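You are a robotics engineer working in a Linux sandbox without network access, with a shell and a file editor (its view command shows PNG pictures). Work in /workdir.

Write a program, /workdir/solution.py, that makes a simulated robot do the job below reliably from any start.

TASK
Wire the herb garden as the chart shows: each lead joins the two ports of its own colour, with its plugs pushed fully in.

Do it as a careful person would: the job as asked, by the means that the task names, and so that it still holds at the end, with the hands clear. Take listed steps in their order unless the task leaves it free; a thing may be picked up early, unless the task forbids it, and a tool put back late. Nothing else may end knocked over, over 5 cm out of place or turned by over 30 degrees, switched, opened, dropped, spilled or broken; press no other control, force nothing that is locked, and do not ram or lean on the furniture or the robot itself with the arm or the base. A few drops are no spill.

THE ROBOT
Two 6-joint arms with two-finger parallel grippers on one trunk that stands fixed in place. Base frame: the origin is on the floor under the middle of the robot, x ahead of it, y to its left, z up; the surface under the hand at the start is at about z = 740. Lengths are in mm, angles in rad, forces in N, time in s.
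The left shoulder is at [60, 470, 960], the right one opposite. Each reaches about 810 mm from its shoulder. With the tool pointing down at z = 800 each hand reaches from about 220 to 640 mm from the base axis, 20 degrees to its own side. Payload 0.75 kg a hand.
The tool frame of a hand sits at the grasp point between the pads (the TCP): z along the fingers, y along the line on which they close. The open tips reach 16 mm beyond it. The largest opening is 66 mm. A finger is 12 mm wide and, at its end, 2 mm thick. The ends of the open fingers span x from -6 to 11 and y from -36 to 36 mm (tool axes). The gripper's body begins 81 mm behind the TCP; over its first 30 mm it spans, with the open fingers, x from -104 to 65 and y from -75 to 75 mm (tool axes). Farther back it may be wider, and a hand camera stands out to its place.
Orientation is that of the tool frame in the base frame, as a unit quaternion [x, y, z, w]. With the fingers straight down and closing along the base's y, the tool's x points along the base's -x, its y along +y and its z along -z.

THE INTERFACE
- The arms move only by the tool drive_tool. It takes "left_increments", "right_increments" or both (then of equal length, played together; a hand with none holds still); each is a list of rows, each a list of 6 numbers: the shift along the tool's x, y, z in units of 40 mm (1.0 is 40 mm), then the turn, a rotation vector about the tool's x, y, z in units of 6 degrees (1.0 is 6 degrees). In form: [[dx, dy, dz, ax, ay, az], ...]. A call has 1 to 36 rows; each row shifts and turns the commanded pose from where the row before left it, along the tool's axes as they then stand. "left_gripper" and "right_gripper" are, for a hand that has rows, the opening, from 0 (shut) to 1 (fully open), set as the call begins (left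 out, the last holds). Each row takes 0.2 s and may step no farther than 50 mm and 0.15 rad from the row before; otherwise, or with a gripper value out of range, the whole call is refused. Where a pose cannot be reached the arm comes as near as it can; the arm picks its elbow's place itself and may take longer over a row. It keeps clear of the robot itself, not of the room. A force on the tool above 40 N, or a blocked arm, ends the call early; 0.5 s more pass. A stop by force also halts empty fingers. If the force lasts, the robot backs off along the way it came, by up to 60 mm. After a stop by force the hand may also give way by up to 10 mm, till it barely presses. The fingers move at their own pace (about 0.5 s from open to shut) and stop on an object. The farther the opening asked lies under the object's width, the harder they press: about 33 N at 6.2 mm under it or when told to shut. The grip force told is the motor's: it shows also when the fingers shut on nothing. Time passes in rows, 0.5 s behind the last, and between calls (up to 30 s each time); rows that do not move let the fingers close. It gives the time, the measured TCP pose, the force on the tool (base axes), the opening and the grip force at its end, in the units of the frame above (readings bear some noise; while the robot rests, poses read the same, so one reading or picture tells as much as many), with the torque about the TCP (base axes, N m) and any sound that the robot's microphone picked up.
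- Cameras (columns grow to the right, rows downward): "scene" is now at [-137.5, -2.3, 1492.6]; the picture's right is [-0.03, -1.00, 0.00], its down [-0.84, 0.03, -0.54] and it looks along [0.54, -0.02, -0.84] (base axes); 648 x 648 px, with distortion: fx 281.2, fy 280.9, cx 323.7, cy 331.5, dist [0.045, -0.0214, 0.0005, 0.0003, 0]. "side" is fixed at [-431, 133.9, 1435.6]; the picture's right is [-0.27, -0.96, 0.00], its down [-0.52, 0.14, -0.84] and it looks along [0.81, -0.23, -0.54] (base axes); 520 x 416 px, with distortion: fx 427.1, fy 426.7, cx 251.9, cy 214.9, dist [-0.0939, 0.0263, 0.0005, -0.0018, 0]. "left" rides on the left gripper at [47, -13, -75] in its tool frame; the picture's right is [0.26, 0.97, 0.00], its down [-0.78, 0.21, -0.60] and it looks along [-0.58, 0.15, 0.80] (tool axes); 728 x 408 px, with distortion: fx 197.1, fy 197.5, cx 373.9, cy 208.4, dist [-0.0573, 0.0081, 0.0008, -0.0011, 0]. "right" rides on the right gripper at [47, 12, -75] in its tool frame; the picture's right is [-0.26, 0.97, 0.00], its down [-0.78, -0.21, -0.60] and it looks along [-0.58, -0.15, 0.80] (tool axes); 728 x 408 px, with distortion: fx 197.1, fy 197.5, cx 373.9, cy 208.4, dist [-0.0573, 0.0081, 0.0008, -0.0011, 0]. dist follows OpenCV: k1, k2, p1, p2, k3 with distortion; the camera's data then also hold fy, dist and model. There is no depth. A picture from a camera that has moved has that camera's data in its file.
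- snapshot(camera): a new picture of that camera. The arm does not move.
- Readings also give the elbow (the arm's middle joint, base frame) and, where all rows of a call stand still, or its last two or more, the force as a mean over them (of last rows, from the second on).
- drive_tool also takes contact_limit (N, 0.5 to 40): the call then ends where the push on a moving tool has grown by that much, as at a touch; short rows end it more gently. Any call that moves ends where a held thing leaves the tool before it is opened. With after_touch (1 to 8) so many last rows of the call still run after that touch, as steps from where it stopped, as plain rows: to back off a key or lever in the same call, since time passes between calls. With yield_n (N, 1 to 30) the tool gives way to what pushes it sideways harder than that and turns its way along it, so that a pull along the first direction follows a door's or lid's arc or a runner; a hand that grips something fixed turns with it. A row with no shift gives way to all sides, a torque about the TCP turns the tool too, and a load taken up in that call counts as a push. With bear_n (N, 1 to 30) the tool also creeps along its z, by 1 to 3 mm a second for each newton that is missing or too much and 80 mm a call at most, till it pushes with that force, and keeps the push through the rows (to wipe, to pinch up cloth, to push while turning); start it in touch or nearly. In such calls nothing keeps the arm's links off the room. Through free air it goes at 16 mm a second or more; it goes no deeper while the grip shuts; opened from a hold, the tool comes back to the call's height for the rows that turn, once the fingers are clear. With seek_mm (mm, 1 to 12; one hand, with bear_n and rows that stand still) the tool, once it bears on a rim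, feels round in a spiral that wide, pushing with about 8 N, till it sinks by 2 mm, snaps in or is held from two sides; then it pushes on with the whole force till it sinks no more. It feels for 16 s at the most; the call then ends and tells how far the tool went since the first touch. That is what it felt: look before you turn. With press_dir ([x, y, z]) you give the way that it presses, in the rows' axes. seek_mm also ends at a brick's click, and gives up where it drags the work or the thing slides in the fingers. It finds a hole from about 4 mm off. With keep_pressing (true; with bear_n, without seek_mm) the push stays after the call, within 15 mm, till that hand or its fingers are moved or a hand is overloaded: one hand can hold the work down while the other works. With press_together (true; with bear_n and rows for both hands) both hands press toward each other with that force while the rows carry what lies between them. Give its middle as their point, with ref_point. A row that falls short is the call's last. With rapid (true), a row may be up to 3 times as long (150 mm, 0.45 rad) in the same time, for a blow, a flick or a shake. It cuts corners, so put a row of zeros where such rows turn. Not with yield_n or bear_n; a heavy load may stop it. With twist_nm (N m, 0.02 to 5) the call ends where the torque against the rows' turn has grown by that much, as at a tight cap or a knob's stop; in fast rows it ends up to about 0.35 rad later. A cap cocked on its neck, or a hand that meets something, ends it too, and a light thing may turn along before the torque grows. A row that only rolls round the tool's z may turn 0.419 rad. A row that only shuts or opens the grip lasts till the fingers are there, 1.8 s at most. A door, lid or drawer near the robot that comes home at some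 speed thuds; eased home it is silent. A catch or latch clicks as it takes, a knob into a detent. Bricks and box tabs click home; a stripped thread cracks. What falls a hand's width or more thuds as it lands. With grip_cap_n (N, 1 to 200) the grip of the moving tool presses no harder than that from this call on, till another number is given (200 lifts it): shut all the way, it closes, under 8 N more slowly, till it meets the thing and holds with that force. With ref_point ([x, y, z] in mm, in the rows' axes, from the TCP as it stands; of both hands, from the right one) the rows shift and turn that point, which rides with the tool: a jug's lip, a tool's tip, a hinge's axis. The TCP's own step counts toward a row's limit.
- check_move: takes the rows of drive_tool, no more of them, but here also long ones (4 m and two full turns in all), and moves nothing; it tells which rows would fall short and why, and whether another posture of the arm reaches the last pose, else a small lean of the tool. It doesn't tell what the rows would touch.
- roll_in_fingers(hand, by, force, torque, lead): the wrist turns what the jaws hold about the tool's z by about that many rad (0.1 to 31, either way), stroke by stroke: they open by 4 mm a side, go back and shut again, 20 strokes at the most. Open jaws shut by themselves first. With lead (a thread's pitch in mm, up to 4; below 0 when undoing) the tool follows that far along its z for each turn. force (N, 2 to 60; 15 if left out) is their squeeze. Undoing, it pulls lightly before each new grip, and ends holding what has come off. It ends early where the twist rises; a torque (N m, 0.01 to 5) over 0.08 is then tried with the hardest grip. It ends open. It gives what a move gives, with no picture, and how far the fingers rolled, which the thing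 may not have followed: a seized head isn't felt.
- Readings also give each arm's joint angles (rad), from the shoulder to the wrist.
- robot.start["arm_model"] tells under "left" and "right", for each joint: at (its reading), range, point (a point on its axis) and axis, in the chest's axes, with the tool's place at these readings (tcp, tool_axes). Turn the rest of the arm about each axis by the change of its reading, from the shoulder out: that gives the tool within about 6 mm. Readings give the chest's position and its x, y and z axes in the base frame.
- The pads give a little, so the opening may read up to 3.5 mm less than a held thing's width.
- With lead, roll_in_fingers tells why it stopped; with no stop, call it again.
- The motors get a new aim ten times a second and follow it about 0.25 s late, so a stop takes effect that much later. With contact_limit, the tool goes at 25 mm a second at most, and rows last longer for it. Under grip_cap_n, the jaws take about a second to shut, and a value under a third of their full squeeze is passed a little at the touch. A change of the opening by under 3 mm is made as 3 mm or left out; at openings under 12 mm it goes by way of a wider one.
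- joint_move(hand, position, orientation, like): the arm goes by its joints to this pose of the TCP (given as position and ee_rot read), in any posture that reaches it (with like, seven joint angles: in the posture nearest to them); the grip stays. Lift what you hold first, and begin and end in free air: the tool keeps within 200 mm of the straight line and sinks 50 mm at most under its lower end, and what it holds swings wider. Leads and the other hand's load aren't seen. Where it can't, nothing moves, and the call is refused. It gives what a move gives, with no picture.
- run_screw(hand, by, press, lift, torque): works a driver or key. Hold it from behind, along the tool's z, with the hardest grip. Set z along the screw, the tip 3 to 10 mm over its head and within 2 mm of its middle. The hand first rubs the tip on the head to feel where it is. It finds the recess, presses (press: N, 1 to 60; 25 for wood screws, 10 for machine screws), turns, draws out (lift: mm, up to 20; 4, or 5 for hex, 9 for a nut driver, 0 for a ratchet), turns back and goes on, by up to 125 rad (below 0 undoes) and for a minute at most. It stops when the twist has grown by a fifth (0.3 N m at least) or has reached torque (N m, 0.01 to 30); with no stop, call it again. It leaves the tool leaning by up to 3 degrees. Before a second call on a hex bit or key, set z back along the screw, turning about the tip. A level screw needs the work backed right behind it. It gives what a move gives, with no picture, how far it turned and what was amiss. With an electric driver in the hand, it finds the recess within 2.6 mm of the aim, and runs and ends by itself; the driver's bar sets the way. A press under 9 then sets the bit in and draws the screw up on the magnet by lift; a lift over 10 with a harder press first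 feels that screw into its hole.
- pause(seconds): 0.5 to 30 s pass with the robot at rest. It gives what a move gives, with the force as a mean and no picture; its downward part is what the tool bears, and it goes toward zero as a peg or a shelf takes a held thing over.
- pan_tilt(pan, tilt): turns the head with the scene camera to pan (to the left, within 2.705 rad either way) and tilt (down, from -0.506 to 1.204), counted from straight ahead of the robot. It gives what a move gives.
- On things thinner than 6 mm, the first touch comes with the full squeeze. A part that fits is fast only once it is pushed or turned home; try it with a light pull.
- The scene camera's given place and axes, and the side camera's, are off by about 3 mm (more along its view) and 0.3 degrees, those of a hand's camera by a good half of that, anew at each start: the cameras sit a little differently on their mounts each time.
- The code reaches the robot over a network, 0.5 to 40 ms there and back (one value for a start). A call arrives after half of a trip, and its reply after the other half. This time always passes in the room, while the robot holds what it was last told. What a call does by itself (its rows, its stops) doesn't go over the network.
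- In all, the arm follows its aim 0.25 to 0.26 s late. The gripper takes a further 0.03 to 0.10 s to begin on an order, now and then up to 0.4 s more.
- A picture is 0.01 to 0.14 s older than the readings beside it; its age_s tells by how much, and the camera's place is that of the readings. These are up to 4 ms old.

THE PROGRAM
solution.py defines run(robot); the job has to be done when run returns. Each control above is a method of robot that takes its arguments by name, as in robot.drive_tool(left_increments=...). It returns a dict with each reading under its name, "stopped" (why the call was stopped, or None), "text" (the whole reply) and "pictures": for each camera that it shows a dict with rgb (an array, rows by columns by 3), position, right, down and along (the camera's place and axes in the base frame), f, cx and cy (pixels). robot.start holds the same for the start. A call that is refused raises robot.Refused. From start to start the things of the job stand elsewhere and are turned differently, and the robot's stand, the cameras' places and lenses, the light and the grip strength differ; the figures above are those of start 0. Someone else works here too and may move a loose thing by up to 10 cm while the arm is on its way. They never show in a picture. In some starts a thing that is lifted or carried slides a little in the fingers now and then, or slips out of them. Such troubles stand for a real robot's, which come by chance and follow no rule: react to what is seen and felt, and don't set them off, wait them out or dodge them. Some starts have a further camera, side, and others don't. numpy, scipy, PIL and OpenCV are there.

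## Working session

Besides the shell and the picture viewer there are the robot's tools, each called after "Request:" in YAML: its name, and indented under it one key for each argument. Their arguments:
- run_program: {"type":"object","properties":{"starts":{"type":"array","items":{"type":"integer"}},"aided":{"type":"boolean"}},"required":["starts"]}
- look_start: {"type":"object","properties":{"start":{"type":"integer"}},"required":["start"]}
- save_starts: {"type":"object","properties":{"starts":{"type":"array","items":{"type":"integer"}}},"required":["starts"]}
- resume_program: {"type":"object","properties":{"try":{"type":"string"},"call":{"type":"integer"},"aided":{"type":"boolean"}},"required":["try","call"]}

Start 0 reads:
time: 0.0
left_position: [353.1, 26.5, 1002.2]
left_ee_rot: [0.001, 1.0, 0.006, -0.004]
left_force: [-0.3, 0.2, -1.0]
left_wrist_torque: [-0.02, -0.05, 0.02]
left_opening: 65.9
left_gripper_force: 0.0
left_joint angles: [0.986, 0.702, 0.0, 0.698, 0.0, 1.758, 0.984]
left_elbow: [191.9, 271.0, 1151.2]
right_position: [450.4, -376.5, 1023.9]
right_ee_rot: [-0.001, 1.0, -0.003, -0.004]
right_force: [0.5, 0.1, 0.1]
right_wrist_torque: [0.04, -0.06, 0.01]
right_opening: 65.9
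right_gripper_force: 0.0
right_joint angles: [0.236, 0.152, 0.0, 1.497, -0.002, 1.501, 0.234]
right_elbow: [162.0, -446.2, 1246.8]
chest position: [0.1, 0.1, 960.2]
chest axes: [[1.0, 0.0, 0.0], [0.0, 1.0, 0.0], [0.0, 0.0, 1.0]]
head pan, tilt: [-0.033, 1.002]
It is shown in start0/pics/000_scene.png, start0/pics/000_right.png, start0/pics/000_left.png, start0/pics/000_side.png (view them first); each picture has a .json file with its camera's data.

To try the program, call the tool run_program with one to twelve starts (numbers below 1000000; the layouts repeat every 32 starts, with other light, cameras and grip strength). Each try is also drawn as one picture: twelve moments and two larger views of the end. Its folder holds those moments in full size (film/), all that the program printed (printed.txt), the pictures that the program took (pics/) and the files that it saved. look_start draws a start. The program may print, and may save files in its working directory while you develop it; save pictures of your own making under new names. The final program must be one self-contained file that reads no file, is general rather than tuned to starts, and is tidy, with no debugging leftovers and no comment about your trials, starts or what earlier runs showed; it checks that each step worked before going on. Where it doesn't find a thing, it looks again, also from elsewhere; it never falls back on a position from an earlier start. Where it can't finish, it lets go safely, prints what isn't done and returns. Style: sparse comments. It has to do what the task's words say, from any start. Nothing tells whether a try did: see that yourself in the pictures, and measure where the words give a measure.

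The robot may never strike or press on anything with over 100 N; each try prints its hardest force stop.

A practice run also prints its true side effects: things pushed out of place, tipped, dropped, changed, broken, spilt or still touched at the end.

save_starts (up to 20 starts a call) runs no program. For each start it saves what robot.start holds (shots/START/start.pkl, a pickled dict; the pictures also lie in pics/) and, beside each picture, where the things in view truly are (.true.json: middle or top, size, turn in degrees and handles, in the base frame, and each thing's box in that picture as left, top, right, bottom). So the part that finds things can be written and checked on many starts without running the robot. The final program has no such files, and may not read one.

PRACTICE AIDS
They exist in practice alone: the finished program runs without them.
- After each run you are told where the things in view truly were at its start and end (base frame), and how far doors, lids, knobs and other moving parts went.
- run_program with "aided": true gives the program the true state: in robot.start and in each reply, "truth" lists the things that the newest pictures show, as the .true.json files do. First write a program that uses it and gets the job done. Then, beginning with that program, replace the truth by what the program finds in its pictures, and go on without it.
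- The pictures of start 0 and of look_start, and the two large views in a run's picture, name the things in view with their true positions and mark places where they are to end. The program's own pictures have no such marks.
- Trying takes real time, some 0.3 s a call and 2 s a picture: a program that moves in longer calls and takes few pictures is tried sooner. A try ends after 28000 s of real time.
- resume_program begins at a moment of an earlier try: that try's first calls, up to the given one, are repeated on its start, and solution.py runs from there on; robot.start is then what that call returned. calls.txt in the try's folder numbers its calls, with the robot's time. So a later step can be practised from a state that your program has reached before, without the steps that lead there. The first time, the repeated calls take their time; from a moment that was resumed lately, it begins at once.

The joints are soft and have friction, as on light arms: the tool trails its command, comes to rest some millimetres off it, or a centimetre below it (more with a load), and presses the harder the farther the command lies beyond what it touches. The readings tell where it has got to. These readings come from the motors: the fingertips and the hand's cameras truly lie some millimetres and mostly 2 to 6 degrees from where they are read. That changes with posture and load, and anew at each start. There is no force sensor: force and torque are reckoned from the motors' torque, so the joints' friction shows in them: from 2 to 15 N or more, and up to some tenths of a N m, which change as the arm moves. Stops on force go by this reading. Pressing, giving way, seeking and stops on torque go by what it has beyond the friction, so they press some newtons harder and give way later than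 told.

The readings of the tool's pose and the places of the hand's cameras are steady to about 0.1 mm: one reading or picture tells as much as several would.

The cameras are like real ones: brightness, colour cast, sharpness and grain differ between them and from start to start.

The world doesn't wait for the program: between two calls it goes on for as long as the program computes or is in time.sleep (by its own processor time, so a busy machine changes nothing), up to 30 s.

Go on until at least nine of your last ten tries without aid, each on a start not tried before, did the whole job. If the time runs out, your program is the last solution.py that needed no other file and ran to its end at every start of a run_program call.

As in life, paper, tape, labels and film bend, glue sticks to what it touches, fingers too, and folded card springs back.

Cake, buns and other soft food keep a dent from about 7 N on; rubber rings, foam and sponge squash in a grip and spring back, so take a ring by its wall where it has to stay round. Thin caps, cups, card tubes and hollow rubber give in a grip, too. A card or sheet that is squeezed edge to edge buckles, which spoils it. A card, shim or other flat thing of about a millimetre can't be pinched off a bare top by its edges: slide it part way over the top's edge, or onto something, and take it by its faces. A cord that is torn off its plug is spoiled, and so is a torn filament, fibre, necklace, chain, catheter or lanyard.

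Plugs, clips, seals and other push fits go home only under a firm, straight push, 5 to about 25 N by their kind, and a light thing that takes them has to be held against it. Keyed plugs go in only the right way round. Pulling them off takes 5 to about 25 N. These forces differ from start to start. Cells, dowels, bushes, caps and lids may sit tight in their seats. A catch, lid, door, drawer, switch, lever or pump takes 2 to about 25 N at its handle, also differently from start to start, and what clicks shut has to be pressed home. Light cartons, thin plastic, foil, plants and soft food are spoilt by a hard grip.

```bash
cd /workdir; ls -laR . | head -50; cat start0/pics/*.json; nproc; free -g; python3 -c "import sys, cv2, scipy, numpy; print(sys.version, cv2.__version__, scipy.__version__, numpy.__version__)"
```

```text
.:
total 16
drwxr-xr-x  4 agent agent 4096 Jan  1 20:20 .
drwxr-xr-x 22 root  root  4096 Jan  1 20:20 ..
drwxr-xr-x  2 agent agent 4096 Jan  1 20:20 pics
drwxr-xr-x  3 agent agent 4096 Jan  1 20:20 start0

./pics:
total 8
drwxr-xr-x 2 agent agent 4096 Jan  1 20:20 .
drwxr-xr-x 4 agent agent 4096 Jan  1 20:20 ..

./start0:
total 12
drwxr-xr-x 3 agent agent 4096 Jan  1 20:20 .
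drwxr-xr-x 4 agent agent 4096 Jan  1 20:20 ..
drwxr-xr-x 2 agent agent 4096 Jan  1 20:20 pics

./start0/pics:
total 1660
drwxr-xr-x 2 agent agent   4096 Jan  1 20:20 .
drwxr-xr-x 3 agent agent   4096 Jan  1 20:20 ..
-rw-r--r-- 1 agent agent    274 Jan  1  1970 000_left.json
-rw-r--r-- 1 agent agent 433184 Jan  1  1970 000_left.png
-rw-r--r-- 1 agent agent    278 Jan  1  1970 000_right.json
-rw-r--r-- 1 agent agent 356573 Jan  1  1970 000_right.png
-rw-r--r-- 1 agent agent    273 Jan  1  1970 000_scene.json
-rw-r--r-- 1 agent agent 534765 Jan  1  1970 000_scene.png
-rw-r--r-- 1 agent agent    277 Jan  1  1970 000_side.json
-rw-r--r-- 1 agent agent 343702 Jan  1  1970 000_side.png
{"position": [306.1, 12.9, 1078.0], "right": [-0.2533, 0.9673, 0.0145], "down": [0.7818, 0.1958, 0.5921], "along": [0.5699, 0.1613, -0.8058], "f": 197.1, "cx": 373.9, "cy": 208.4, "fy": 197.5, "dist": [-0.0573, 0.0081, 0.0008, -0.0011, 0], "model": "radial", "age_s": 0.052}{"position": [403.5, -365.4, 1097.9], "right": [0.2554, 0.9668, -0.0074], "down": [0.7822, -0.2021, 0.5892], "along": [0.5681, -0.1564, -0.8079], "f": 197.1, "cx": 373.9, "cy": 208.4, "fy": 197.5, "dist": [-0.0573, 0.0081, 0.0008, -0.0011, 0], "model": "radial", "age_s": 0.042}{"position": [-137.5, -2.3, 1492.6], "right": [-0.0327, -0.9995, 0.0], "down": [-0.842, 0.0276, -0.5388], "along": [0.5385, -0.0176, -0.8425], "f": 281.2, "cx": 323.7, "cy": 331.5, "fy": 280.9, "dist": [0.045, -0.0214, 0.0005, 0.0003, 0], "model": "radial", "age_s": 0.025}{"position": [-431.0, 133.9, 1435.6], "right": [-0.2691, -0.9631, 0.0], "down": [-0.5169, 0.1444, -0.8438], "along": [0.8126, -0.2271, -0.5367], "f": 427.1, "cx": 251.9, "cy": 214.9, "fy": 426.7, "dist": [-0.0939, 0.0263, 0.0005, -0.0018, 0], "model": "radial", "age_s": 0.067}2
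               total        used        free      shared  buff/cache   available
Mem:               3           0           3           0           0           3
Swap:              0           0           0
3.13.15 (main, Aug  5 2026, 12:25:43) [GCC 15.3.0] 4.12.0 1.16.1 2.3.5
```

View /workdir/start0/pics/000_scene.png

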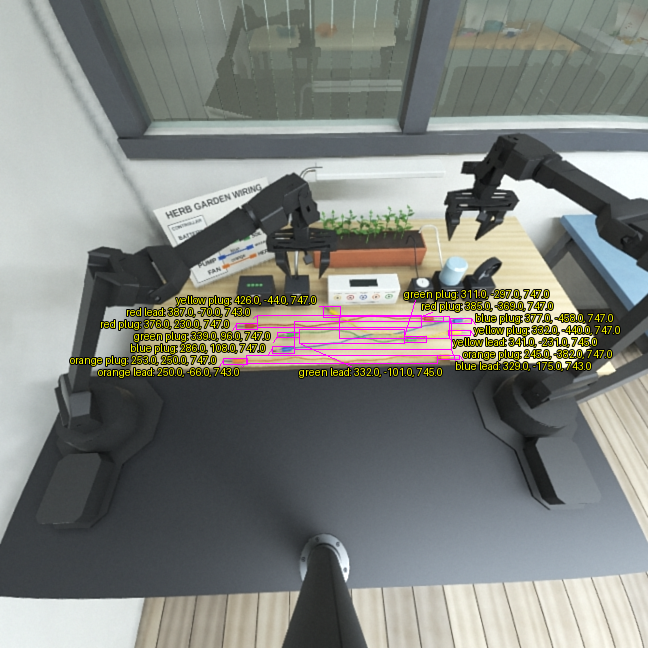

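View /workdir/start0/pics/000_right.png

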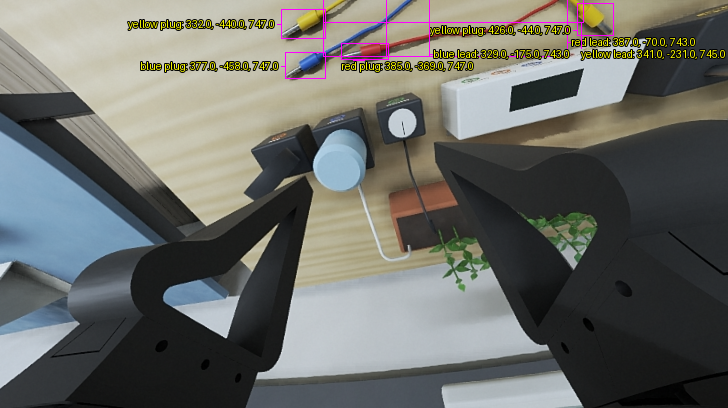

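View /workdir/start0/pics/000_left.png

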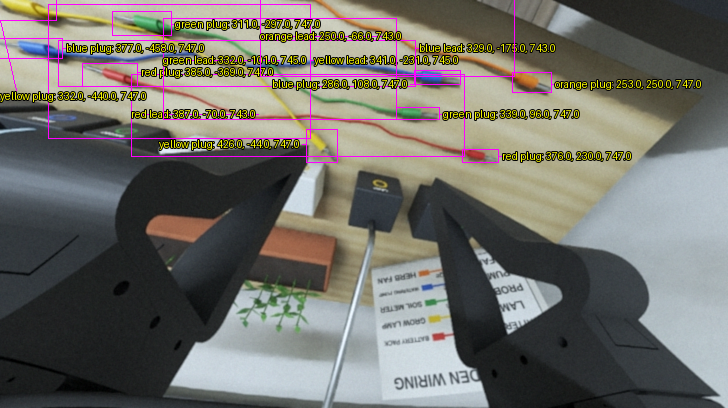

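View /workdir/start0/pics/000_side.png

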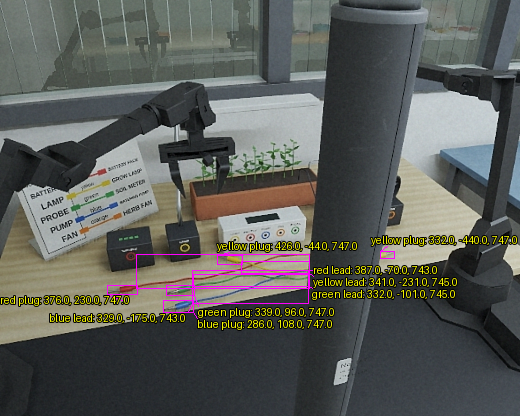

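Request:
save_starts:
  starts: [0,1,2,3,4,5,6,7,8,9,10,11,12,13,14,15,16,17,18,19]

```text
shots/0: start.pkl, pics/000_scene.true.json, pics/000_right.true.json, pics/000_left.true.json, pics/000_side.true.json
shots/1: start.pkl, pics/000_scene.true.json, pics/000_right.true.json, pics/000_left.true.json, pics/000_side.true.json
shots/2: start.pkl, pics/000_scene.true.json, pics/000_right.true.json, pics/000_left.true.json, pics/000_side.true.json
shots/3: start.pkl, pics/000_scene.true.json, pics/000_right.true.json, pics/000_left.true.json, pics/000_side.true.json
shots/4: start.pkl, pics/000_scene.true.json, pics/000_right.true.json, pics/000_left.true.json, pics/000_side.true.json
shots/5: start.pkl, pics/000_scene.true.json, pics/000_right.true.json, pics/000_left.true.json, pics/000_side.true.json
shots/6: start.pkl, pics/000_scene.true.json, pics/000_right.true.json, pics/000_left.true.json, pics/000_side.true.json
shots/7: start.pkl, pics/000_scene.true.json, pics/000_right.true.json, pics/000_left.true.json, pics/000_side.true.json
shots/8: start.pkl, pics/000_scene.true.json, pics/000_right.true.json, pics/000_left.true.json, pics/000_side.true.json
shots/9: start.pkl, pics/000_scene.true.json, pics/000_right.true.json, pics/000_left.true.json, pics/000_side.true.json
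shots/10: start.pkl, pics/000_scene.true.json, pics/000_right.true.json, pics/000_left.true.json, pics/000_side.true.json
shots/11: start.pkl, pics/000_scene.true.json, pics/000_right.true.json, pics/000_left.true.json, pics/000_side.true.json
shots/12: start.pkl, pics/000_scene.true.json, pics/000_right.true.json, pics/000_left.true.json, pics/000_side.true.json
shots/13: start.pkl, pics/000_scene.true.json, pics/000_right.true.json, pics/000_left.true.json, pics/000_side.true.json
shots/14: start.pkl, pics/000_scene.true.json, pics/000_right.true.json, pics/000_left.true.json, pics/000_side.true.json
shots/15: start.pkl, pics/000_scene.true.json, pics/000_right.true.json, pics/000_left.true.json, pics/000_side.true.json
shots/16: start.pkl, pics/000_scene.true.json, pics/000_right.true.json, pics/000_left.true.json, pics/000_side.true.json
shots/17: start.pkl, pics/000_scene.true.json, pics/000_right.true.json, pics/000_left.true.json, pics/000_side.true.json
shots/18: start.pkl, pics/000_scene.true.json, pics/000_right.true.json, pics/000_left.true.json, pics/000_side.true.json
shots/19: start.pkl, pics/000_scene.true.json, pics/000_right.true.json, pics/000_left.true.json, pics/000_side.true.json
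```

```bash
cd /workdir; ls -R shots/0; cat shots/0/pics/000_scene.true.json; echo; python3 -c "
import pickle
s=pickle.load(open('shots/0/start.pkl','rb'))
for k,v in s.items():
    if k=='pictures':
        for c,p in v.items():
            print(c,{kk:(vv if kk!='rgb' else vv.shape) for kk,vv in p.items()})
    else: print(k,':',v)
"
```

```text
shots/0:
pics
start.pkl

shots/0/pics:
000_left.json
000_left.png
000_left.true.json
000_right.json
000_right.png
000_right.true.json
000_scene.json
000_scene.png
000_scene.true.json
000_side.json
000_side.png
000_side.true.json
{"time_s": 0.0, "things": [{"name": "red lead", "centre": [387.0, -70.0, 743.0], "corners": [[376.0, 198.0, 747.0], [376.0, 198.0, 747.0], [388.0, -337.0, 747.0], [388.0, -337.0, 747.0]], "top_z": 748.0, "box": [257, 315, 421, 327]}, {"name": "red plug", "centre": [376.0, 230.0, 747.0], "size": [14.0, 14.0, 68.0], "yaw": 1.0, "tilt": 90, "foot_top_z": [739.0, 755.0], "box": [236, 323, 257, 329]}, {"name": "red plug", "centre": [385.0, -369.0, 747.0], "size": [14.0, 14.0, 68.0], "yaw": 175.0, "tilt": 90, "foot_top_z": [739.0, 755.0], "box": [421, 316, 443, 321]}, {"name": "yellow lead", "centre": [341.0, -231.0, 745.0], "corners": [[407.0, -70.0, 747.0], [329.0, -408.0, 747.0], [329.0, -408.0, 747.0], [407.0, -70.0, 747.0]], "top_z": 748.0, "box": [339, 316, 449, 338]}, {"name": "yellow plug", "centre": [426.0, -44.0, 747.0], "size": [14.0, 14.0, 68.0], "yaw": 142.0, "tilt": 90, "foot_top_z": [739.0, 755.0], "box": [323, 306, 340, 317]}, {"name": "yellow plug", "centre": [332.0, -440.0, 747.0], "size": [14.0, 14.0, 68.0], "yaw": 7.0, "tilt": 90, "foot_top_z": [739.0, 755.0], "box": [448, 330, 470, 335]}, {"name": "green lead", "centre": [332.0, -101.0, 745.0], "corners": [[344.0, 64.0, 747.0], [309.0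, -265.0, 747.0], [309.0, -265.0, 747.0], [344.0, 64.0, 747.0]], "top_z": 748.0, "box": [299, 329, 404, 343]}, {"name": "green plug", "centre": [339.0, 96.0, 747.0], "size": [14.0, 14.0, 68.0], "yaw": 10.0, "tilt": 90, "foot_top_z": [739.0, 755.0], "box": [277, 332, 299, 337]}, {"name": "green plug", "centre": [311.0, -297.0, 747.0], "size": [14.0, 14.0, 68.0], "yaw": -178.0, "tilt": 90, "foot_top_z": [739.0, 755.0], "box": [404, 336, 426, 342]}, {"name": "blue lead", "centre": [329.0, -175.0, 743.0], "corners": [[290.0, 77.0, 747.0], [290.0, 77.0, 747.0], [372.0, -427.0, 747.0], [372.0, -427.0, 747.0]], "top_z": 748.0, "box": [294, 321, 451, 349]}, {"name": "blue plug", "centre": [286.0, 108.0, 747.0], "size": [14.0, 14.0, 68.0], "yaw": 8.0, "tilt": 90, "foot_top_z": [739.0, 755.0], "box": [272, 346, 294, 353]}, {"name": "blue plug", "centre": [377.0, -458.0, 747.0], "size": [14.0, 14.0, 68.0], "yaw": -172.0, "tilt": 90, "foot_top_z": [739.0, 755.0], "box": [450, 318, 471, 323]}, {"name": "orange lead", "centre": [250.0, -66.0, 743.0], "corners": [[253.0, 218.0, 747.0], [253.0, 218.0, 747.0], [245.0, -350.0, 747.0], [245.0, -350.0, 747.0]], "top_z": 748.0, "box": [246, 355, 437, 363]}, {"name": "orange plug", "centre": [253.0, 250.0, 747.0], "size": [14.0, 14.0, 68.0], "yaw": 0.0, "tilt": 90, "foot_top_z": [739.0, 755.0], "box": [223, 358, 247, 364]}, {"name": "orange plug", "centre": [245.0, -382.0, 747.0], "size": [14.0, 14.0, 68.0], "yaw": 179.0, "tilt": 90, "foot_top_z": [739.0, 755.0], "box": [437, 355, 459, 359]}]}
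stopped : None
text : time: 0.0
left_position: [353.1, 26.5, 1002.2]
left_ee_rot: [0.001, 1.0, 0.006, -0.004]
left_force: [-0.3, 0.2, -1.0]
left_wrist_torque: [-0.02, -0.05, 0.02]
left_opening: 65.9
left_gripper_force: 0.0
left_joint angles: [0.986, 0.702, 0.0, 0.698, 0.0, 1.758, 0.984]
left_elbow: [191.9, 271.0, 1151.2]
right_position: [450.4, -376.5, 1023.9]
right_ee_rot: [-0.001, 1.0, -0.003, -0.004]
right_force: [0.5, 0.1, 0.1]
right_wrist_torque: [0.04, -0.06, 0.01]
right_opening: 65.9
right_gripper_force: 0.0
right_joint angles: [0.236, 0.152, 0.0, 1.497, -0.002, 1.501, 0.234]
right_elbow: [162.0, -446.2, 1246.8]
chest position: [0.1, 0.1, 960.2]
chest axes: [[1.0, 0.0, 0.0], [0.0, 1.0, 0.0], [0.0, 0.0, 1.0]]
head pan, tilt: [-0.033, 1.002]
time : 0.0
left_position : [353.1, 26.5, 1002.2]
left_ee_rot : [0.001, 1.0, 0.006, -0.004]
left_force : [-0.3, 0.2, -1.0]
left_wrist_torque : [-0.02, -0.05, 0.02]
left_opening : 65.9
left_gripper_force : 0.0
left_joint angles : [0.986, 0.702, 0.0, 0.698, 0.0, 1.758, 0.984]
left_elbow : [191.9, 271.0, 1151.2]
right_position : [450.4, -376.5, 1023.9]
right_ee_rot : [-0.001, 1.0, -0.003, -0.004]
right_force : [0.5, 0.1, 0.1]
right_wrist_torque : [0.04, -0.06, 0.01]
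right_opening : 65.9
right_gripper_force : 0.0
right_joint angles : [0.236, 0.152, 0.0, 1.497, -0.002, 1.501, 0.234]
right_elbow : [162.0, -446.2, 1246.8]
chest position : [0.1, 0.1, 960.2]
chest axes : [[1.0, 0.0, 0.0], [0.0, 1.0, 0.0], [0.0, 0.0, 1.0]]
head pan, tilt : [-0.033, 1.002]
scene {'position': array([-137.5,   -2.3, 1492.6]), 'right': array([-0.0327, -0.9995,  0.    ]), 'down': array([-0.842 ,  0.0276, -0.5388]), 'along': array([ 0.5385, -0.0176, -0.8425]), 'f': 281.2, 'cx': 323.7, 'cy': 331.5, 'fy': 280.9, 'dist': array([ 0.045 , -0.0214,  0.0005,  0.0003,  0.    ]), 'model': 'radial', 'age_s': 0.025, 'rgb': (648, 648, 3)}
right {'position': array([ 403.5, -365.4, 1097.9]), 'right': array([ 0.2554,  0.9668, -0.0074]), 'down': array([ 0.7822, -0.2021,  0.5892]), 'along': array([ 0.5681, -0.1564, -0.8079]), 'f': 197.1, 'cx': 373.9, 'cy': 208.4, 'fy': 197.5, 'dist': array([-0.0573,  0.0081,  0.0008, -0.0011,  0.    ]), 'model': 'radial', 'age_s': 0.042, 'rgb': (408, 728, 3)}
left {'position': array([ 306.1,   12.9, 1078. ]), 'right': array([-0.2533,  0.9673,  0.0145]), 'down': array([0.7818, 0.1958, 0.5921]), 'along': array([ 0.5699,  0.1613, -0.8058]), 'f': 197.1, 'cx': 373.9, 'cy': 208.4, 'fy': 197.5, 'dist': array([-0.0573,  0.0081,  0.0008, -0.0011,  0.    ]), 'model': 'radial', 'age_s': 0.052, 'rgb': (408, 728, 3)}
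side {'position': array([-431. ,  133.9, 1435.6]), 'right': array([-0.2691, -0.9631,  0.    ]), 'down': array([-0.5169,  0.1444, -0.8438]), 'along': array([ 0.8126, -0.2271, -0.5367]), 'f': 427.1, 'cx': 251.9, 'cy': 214.9, 'fy': 426.7, 'dist': array([-0.0939,  0.0263,  0.0005, -0.0018,  0.    ]), 'model': 'radial', 'age_s': 0.067, 'rgb': (416, 520, 3)}
arm_model : {'left': {'at': [0.98663, 0.7011, 0.0, 0.699, 0.0, 1.75702, 0.98471], 'range': [[-3.05433, 3.05433], [-1.81514, 1.22173], [0.0, 0.0], [0.03491, 3.10669], [-3.05433, 3.05433], [-1.8326, 2.19911], [-3.05433, 3.05433]], 'point': [[60.0, 470.0, -48.0], [60.0, 470.0, 0.0], [60.0, 470.0, 0.0], [191.8, 270.6, 190.8], [300.5, 106.2, 224.8], [354.9, 24.0, 241.8], [354.0, 25.4, 137.1]], 'axis': [[0.0, 0.0, -1.0], [0.8342, 0.5515, 0.0], [0.0, 0.0, 0.0], [0.8342, 0.5515, 0.0], [-0.5435, 0.822, -0.1699], [0.8342, 0.5515, 0.0], [0.0085, -0.0129, 0.9999]], 'slides': [False, False, False, False, False, False, False], 'tcp': [353.2, 26.6, 42.1], 'tool_axes': [[-1.0, 0.0011, 0.0078], [0.0012, 0.9999, 0.0129], [-0.0077, 0.0129, -0.9999]]}, 'right': {'at': [0.23597, 0.15254, 0.0, 1.49784, -0.00209, 1.50168, 0.23318], 'range': [[-3.05433, 3.05433], [-1.81514, 1.22173], [0.0, 0.0], [0.03491, 3.10669], [-3.05433, 3.05433], [-1.8326, 2.19911], [-3.05433, 3.05433]], 'point': [[60.0, -470.0, -48.1], [60.0, -470.0, 0.0], [60.0, -470.0, 0.0], [161.6, -445.6, 287.5], [355.4, -399.0, 271.5], [452.3, -375.7, 263.6], [451.3, -376.2, 158.8]], 'axis': [[0.0, 0.0, 1.0], [-0.2337, 0.9723, 0.0], [0.0, 0.0, 0.0], [-0.2337, 0.9723, 0.0], [0.9692, 0.233, -0.0796], [-0.2339, 0.9723, -0.0021], [-0.0099, -0.0045, -0.9999]], 'slides': [False, False, False, False, False, False, False], 'tcp': [450.4, -376.6, 63.8], 'tool_axes': [[-1.0, -0.0021, 0.0091], [-0.0021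, 1.0, -0.0045], [-0.0091, -0.0045, -0.9999]]}}
```

Request:
save_starts:
  starts: [20,21,22,23,24,25,26,27,28,29,30,31]

```text
shots/20: start.pkl, pics/000_scene.true.json, pics/000_right.true.json, pics/000_left.true.json, pics/000_side.true.json
shots/21: start.pkl, pics/000_scene.true.json, pics/000_right.true.json, pics/000_left.true.json, pics/000_side.true.json
shots/22: start.pkl, pics/000_scene.true.json, pics/000_right.true.json, pics/000_left.true.json, pics/000_side.true.json
shots/23: start.pkl, pics/000_scene.true.json, pics/000_right.true.json, pics/000_left.true.json, pics/000_side.true.json
shots/24: start.pkl, pics/000_scene.true.json, pics/000_right.true.json, pics/000_left.true.json, pics/000_side.true.json
shots/25: start.pkl, pics/000_scene.true.json, pics/000_right.true.json, pics/000_left.true.json, pics/000_side.true.json
shots/26: start.pkl, pics/000_scene.true.json, pics/000_right.true.json, pics/000_left.true.json, pics/000_side.true.json
shots/27: start.pkl, pics/000_scene.true.json, pics/000_right.true.json, pics/000_left.true.json, pics/000_side.true.json
shots/28: start.pkl, pics/000_scene.true.json, pics/000_right.true.json, pics/000_left.true.json, pics/000_side.true.json
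shots/29: start.pkl, pics/000_scene.true.json, pics/000_right.true.json, pics/000_left.true.json, pics/000_side.true.json
shots/30: start.pkl, pics/000_scene.true.json, pics/000_right.true.json, pics/000_left.true.json, pics/000_side.true.json
shots/31: start.pkl, pics/000_scene.true.json, pics/000_right.true.json, pics/000_left.true.json, pics/000_side.true.json
```

```bash
cd /workdir; mkdir -p dev; cat > dev/mont.py <<'E'
import cv2,numpy as np,sys,os
for part in range(4):
    ims=[]
    for s in range(part*8,part*8+8):
        im=cv2.imread(f'shots/{s}/pics/000_scene.png')
        h,w=im.shape[:2]
        c=im[int(h*.22):int(h*.64),int(w*.14):int(w*.86)]
        c=cv2.resize(c,(932,544),interpolation=cv2.INTER_CUBIC)
        cv2.putText(c,f'{s} {w}x{h}',(5,25),0,0.8,(0,0,255),2)
        ims.append(c)
    cv2.imwrite(f'dev/m{part}.png',np.vstack([np.hstack(ims[i:i+2]) for i in range(0,8,2)]))
E
python3 dev/mont.py; python3 -c "
import pickle
for i in range(32):
    s=pickle.load(open(f'shots/{i}/start.pkl','rb'))
    print(i,s['left_position'],s['right_position'],s['head pan, tilt'],s['chest position'],{c:(p['rgb'].shape[:2],round(p['f'])) for c,p in s['pictures'].items()}, s['pictures']['scene']['position'])
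"
```

```text
0 [353.1, 26.5, 1002.2] [450.4, -376.5, 1023.9] [-0.033, 1.002] [0.1, 0.1, 960.2] {'scene': ((648, 648), 281), 'right': ((408, 728), 197), 'left': ((408, 728), 197), 'side': ((416, 520), 427)} [-137.5   -2.3 1492.6]
1 [341.2, 93.0, 982.1] [318.4, -155.1, 1027.1] [-0.044, 0.812] [0.1, 0.1, 960.1] {'scene': ((648, 648), 289), 'right': ((408, 728), 197), 'left': ((408, 728), 197), 'side': ((416, 520), 449)} [-126.9   -3.5 1507. ]
2 [384.8, 163.4, 982.7] [359.0, -214.9, 1033.3] [-0.133, 1.012] [0.1, -0.1, 960.1] {'scene': ((648, 648), 300), 'right': ((408, 728), 197), 'left': ((408, 728), 197), 'side': ((416, 520), 461)} [-138.7   -9.1 1492. ]
3 [349.0, 60.3, 982.6] [424.1, -281.9, 1008.7] [-0.208, 0.991] [0.1, 0.1, 960.1] {'scene': ((648, 648), 300), 'right': ((408, 728), 197), 'left': ((408, 728), 197), 'side': ((416, 520), 423)} [-138.3  -14.4 1493.3]
4 [330.8, 126.0, 1009.1] [348.7, -232.0, 1089.4] [-0.138, 0.981] [-0.0, 0.0, 960.2] {'scene': ((648, 648), 304), 'right': ((408, 728), 197), 'left': ((408, 728), 197), 'side': ((416, 520), 522)} [-136.8   -9.8 1494.1]
5 [268.8, 109.6, 1078.2] [318.9, -154.2, 1047.6] [-0.136, 1.035] [0.1, -0.1, 959.9] {'scene': ((648, 648), 343), 'right': ((408, 728), 197), 'left': ((408, 728), 197), 'side': ((416, 520), 522)} [-140.1   -9.1 1490.4]
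6 [349.0, 60.7, 981.9] [373.5, -278.9, 1020.9] [-0.086, 1.019] [0.1, -0.0, 960.0] {'scene': ((648, 648), 311), 'right': ((408, 728), 197), 'left': ((408, 728), 197), 'side': ((416, 520), 522)} [-138.8   -5.8 1491.5]
7 [352.9, 30.5, 1017.2] [334.9, -250.8, 1101.4] [-0.091, 0.824] [0.0, 0.2, 960.1] {'scene': ((648, 648), 318), 'right': ((408, 728), 197), 'left': ((408, 728), 197), 'side': ((416, 520), 390)} [-127.9   -7.2 1506. ]
8 [339.3, 103.4, 983.2] [378.9, -243.2, 1054.5] [-0.113, 0.88] [-0.1, 0.2, 960.0] {'scene': ((648, 648), 299), 'right': ((408, 728), 197), 'left': ((408, 728), 197), 'side': ((416, 520), 522)} [-130.8   -8.7 1501.6]
9 [362.4, 209.9, 1040.2] [316.3, -160.5, 1045.4] [-0.04, 1.044] [-0.1, -0.0, 960.0] {'scene': ((648, 648), 294), 'right': ((408, 728), 197), 'left': ((408, 728), 197), 'side': ((416, 520), 386)} [-140.2   -2.7 1489.7]
10 [353.4, 14.0, 980.8] [370.9, -357.4, 1070.9] [-0.185, 0.983] [0.1, -0.0, 960.0] {'scene': ((648, 648), 285), 'right': ((408, 728), 197), 'left': ((408, 728), 197), 'side': ((416, 520), 418)} [-137.4  -13.  1494.1]
11 [332.7, 121.5, 1014.8] [351.4, -227.0, 1027.4] [-0.115, 1.009] [0.1, -0.1, 960.2] {'scene': ((648, 648), 305), 'right': ((408, 728), 197), 'left': ((408, 728), 197), 'side': ((416, 520), 436)} [-138.3   -8.  1492.2]
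12 [332.8, 121.8, 1006.6] [314.7, -163.0, 1103.4] [-0.03, 0.99] [0.1, -0.1, 960.0] {'scene': ((648, 648), 289), 'right': ((408, 728), 197), 'left': ((408, 728), 197), 'side': ((416, 520), 397)} [-136.7   -2.  1493.5]
13 [277.4, 84.9, 1057.6] [315.3, -161.9, 1071.0] [-0.119, 0.86] [-0.0, 0.0, 960.0] {'scene': ((648, 648), 311), 'right': ((408, 728), 197), 'left': ((408, 728), 197), 'side': ((416, 520), 424)} [-129.8   -9.2 1503.1]
14 [338.4, 102.2, 1002.8] [262.7, -122.5, 1070.7] [-0.035, 0.745] [-0.1, -0.1, 959.8] {'scene': ((648, 648), 338), 'right': ((408, 728), 197), 'left': ((408, 728), 197), 'side': ((416, 520), 380)} [-123.9   -2.9 1512.4]
15 [339.8, 99.9, 1024.2] [343.4, -239.8, 1099.2] [-0.127, 0.981] [0.1, 0.1, 960.0] {'scene': ((648, 648), 318), 'right': ((408, 728), 197), 'left': ((408, 728), 197), 'side': ((416, 520), 401)} [-136.8   -9.  1494.1]
16 [341.5, 92.5, 982.2] [317.4, -157.2, 1024.8] [0.03, 1.009] [0.1, -0.0, 960.0] {'scene': ((648, 648), 334), 'right': ((408, 728), 197), 'left': ((408, 728), 197), 'side': ((416, 520), 522)} [-137.9    2.1 1492.2]
17 [325.6, 139.7, 1020.2] [303.3, -182.7, 1094.8] [-0.119, 0.857] [0.1, 0.1, 960.1] {'scene': ((648, 648), 310), 'right': ((408, 728), 197), 'left': ((408, 728), 197), 'side': ((416, 520), 505)} [-129.8   -9.3 1503.3]
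18 [341.4, 93.9, 1002.2] [353.5, -223.9, 1048.0] [-0.192, 1.093] [-0.1, -0.0, 960.0] {'scene': ((648, 648), 295), 'right': ((408, 728), 197), 'left': ((408, 728), 197), 'side': ((416, 520), 522)} [-144.5  -12.1 1486.6]
19 [274.7, 93.9, 1071.2] [323.3, -145.2, 1031.4] [-0.059, 1.061] [-0.1, 0.1, 960.0] {'scene': ((648, 648), 282), 'right': ((408, 728), 197), 'left': ((408, 728), 197), 'side': ((416, 520), 387)} [-141.4   -3.8 1488.7]
20 [342.9, 85.9, 1007.2] [396.7, -269.2, 1035.5] [-0.147, 0.777] [0.0, -0.0, 960.0] {'scene': ((648, 648), 283), 'right': ((408, 728), 197), 'left': ((408, 728), 197), 'side': ((416, 520), 410)} [-126.2  -11.9 1509.8]
21 [343.2, 86.6, 982.2] [376.3, -313.1, 1035.8] [-0.244, 0.92] [-0.0, -0.0, 959.9] {'scene': ((648, 648), 301), 'right': ((408, 728), 197), 'left': ((408, 728), 197), 'side': ((416, 520), 522)} [-134.8  -18.  1498.6]
22 [315.0, 162.1, 1070.2] [331.0, -126.1, 1041.6] [-0.075, 0.951] [-0.1, 0.0, 959.9] {'scene': ((648, 648), 284), 'right': ((408, 728), 197), 'left': ((408, 728), 197), 'side': ((416, 520), 418)} [-134.5   -5.4 1496.3]
23 [328.4, 133.6, 1057.8] [364.2, -205.5, 1050.6] [-0.033, 0.937] [0.1, -0.0, 960.1] {'scene': ((648, 648), 342), 'right': ((408, 728), 197), 'left': ((408, 728), 197), 'side': ((416, 520), 522)} [-133.6   -2.4 1497.2]
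24 [342.8, 89.3, 1044.3] [367.3, -199.7, 1006.7] [-0.073, 0.883] [-0.2, 0.0, 960.0] {'scene': ((648, 648), 310), 'right': ((408, 728), 197), 'left': ((408, 728), 197), 'side': ((416, 520), 407)} [-130.8   -5.6 1501.3]
25 [333.9, 117.3, 1052.4] [370.4, -194.8, 1022.9] [-0.115, 0.824] [-0.0, -0.1, 960.0] {'scene': ((648, 648), 283), 'right': ((408, 728), 197), 'left': ((408, 728), 197), 'side': ((416, 520), 400)} [-128.    -9.1 1506. ]
26 [281.7, 70.2, 1062.9] [313.8, -165.2, 1096.3] [-0.028, 1.058] [0.0, 0.0, 960.3] {'scene': ((648, 648), 295), 'right': ((408, 728), 197), 'left': ((408, 728), 197), 'side': ((416, 520), 518)} [-141.1   -1.9 1488.8]
27 [289.4, -17.8, 980.9] [310.3, -379.6, 1034.8] [-0.323, 1.026] [-0.1, -0.1, 960.0] {'scene': ((648, 648), 280), 'right': ((408, 728), 197), 'left': ((408, 728), 197), 'side': ((416, 520), 378)} [-142.5  -21.5 1491. ]
28 [290.0, -10.6, 1039.5] [302.6, -355.7, 1012.2] [-0.328, 1.114] [-0.1, 0.2, 960.1] {'scene': ((648, 648), 281), 'right': ((408, 728), 197), 'left': ((408, 728), 197), 'side': ((416, 520), 522)} [-148.2  -20.  1485.3]
29 [332.6, 121.7, 983.2] [378.4, -176.3, 983.4] [-0.033, 0.934] [-0.1, -0.0, 960.1] {'scene': ((648, 648), 336), 'right': ((408, 728), 197), 'left': ((408, 728), 197), 'side': ((416, 520), 522)} [-133.4   -2.4 1497.6]
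30 [286.0, 49.6, 1055.9] [440.6, -351.2, 1016.2] [-0.155, 0.929] [0.2, 0.1, 959.8] {'scene': ((648, 648), 328), 'right': ((408, 728), 197), 'left': ((408, 728), 197), 'side': ((416, 520), 522)} [-133.9  -11.4 1498. ]
31 [278.0, 84.1, 1071.1] [312.9, -166.3, 1044.2] [-0.106, 1.096] [0.0, -0.1, 959.9] {'scene': ((648, 648), 292), 'right': ((408, 728), 197), 'left': ((408, 728), 197), 'side': ((416, 520), 389)} [-143.9   -6.8 1486.4]
```

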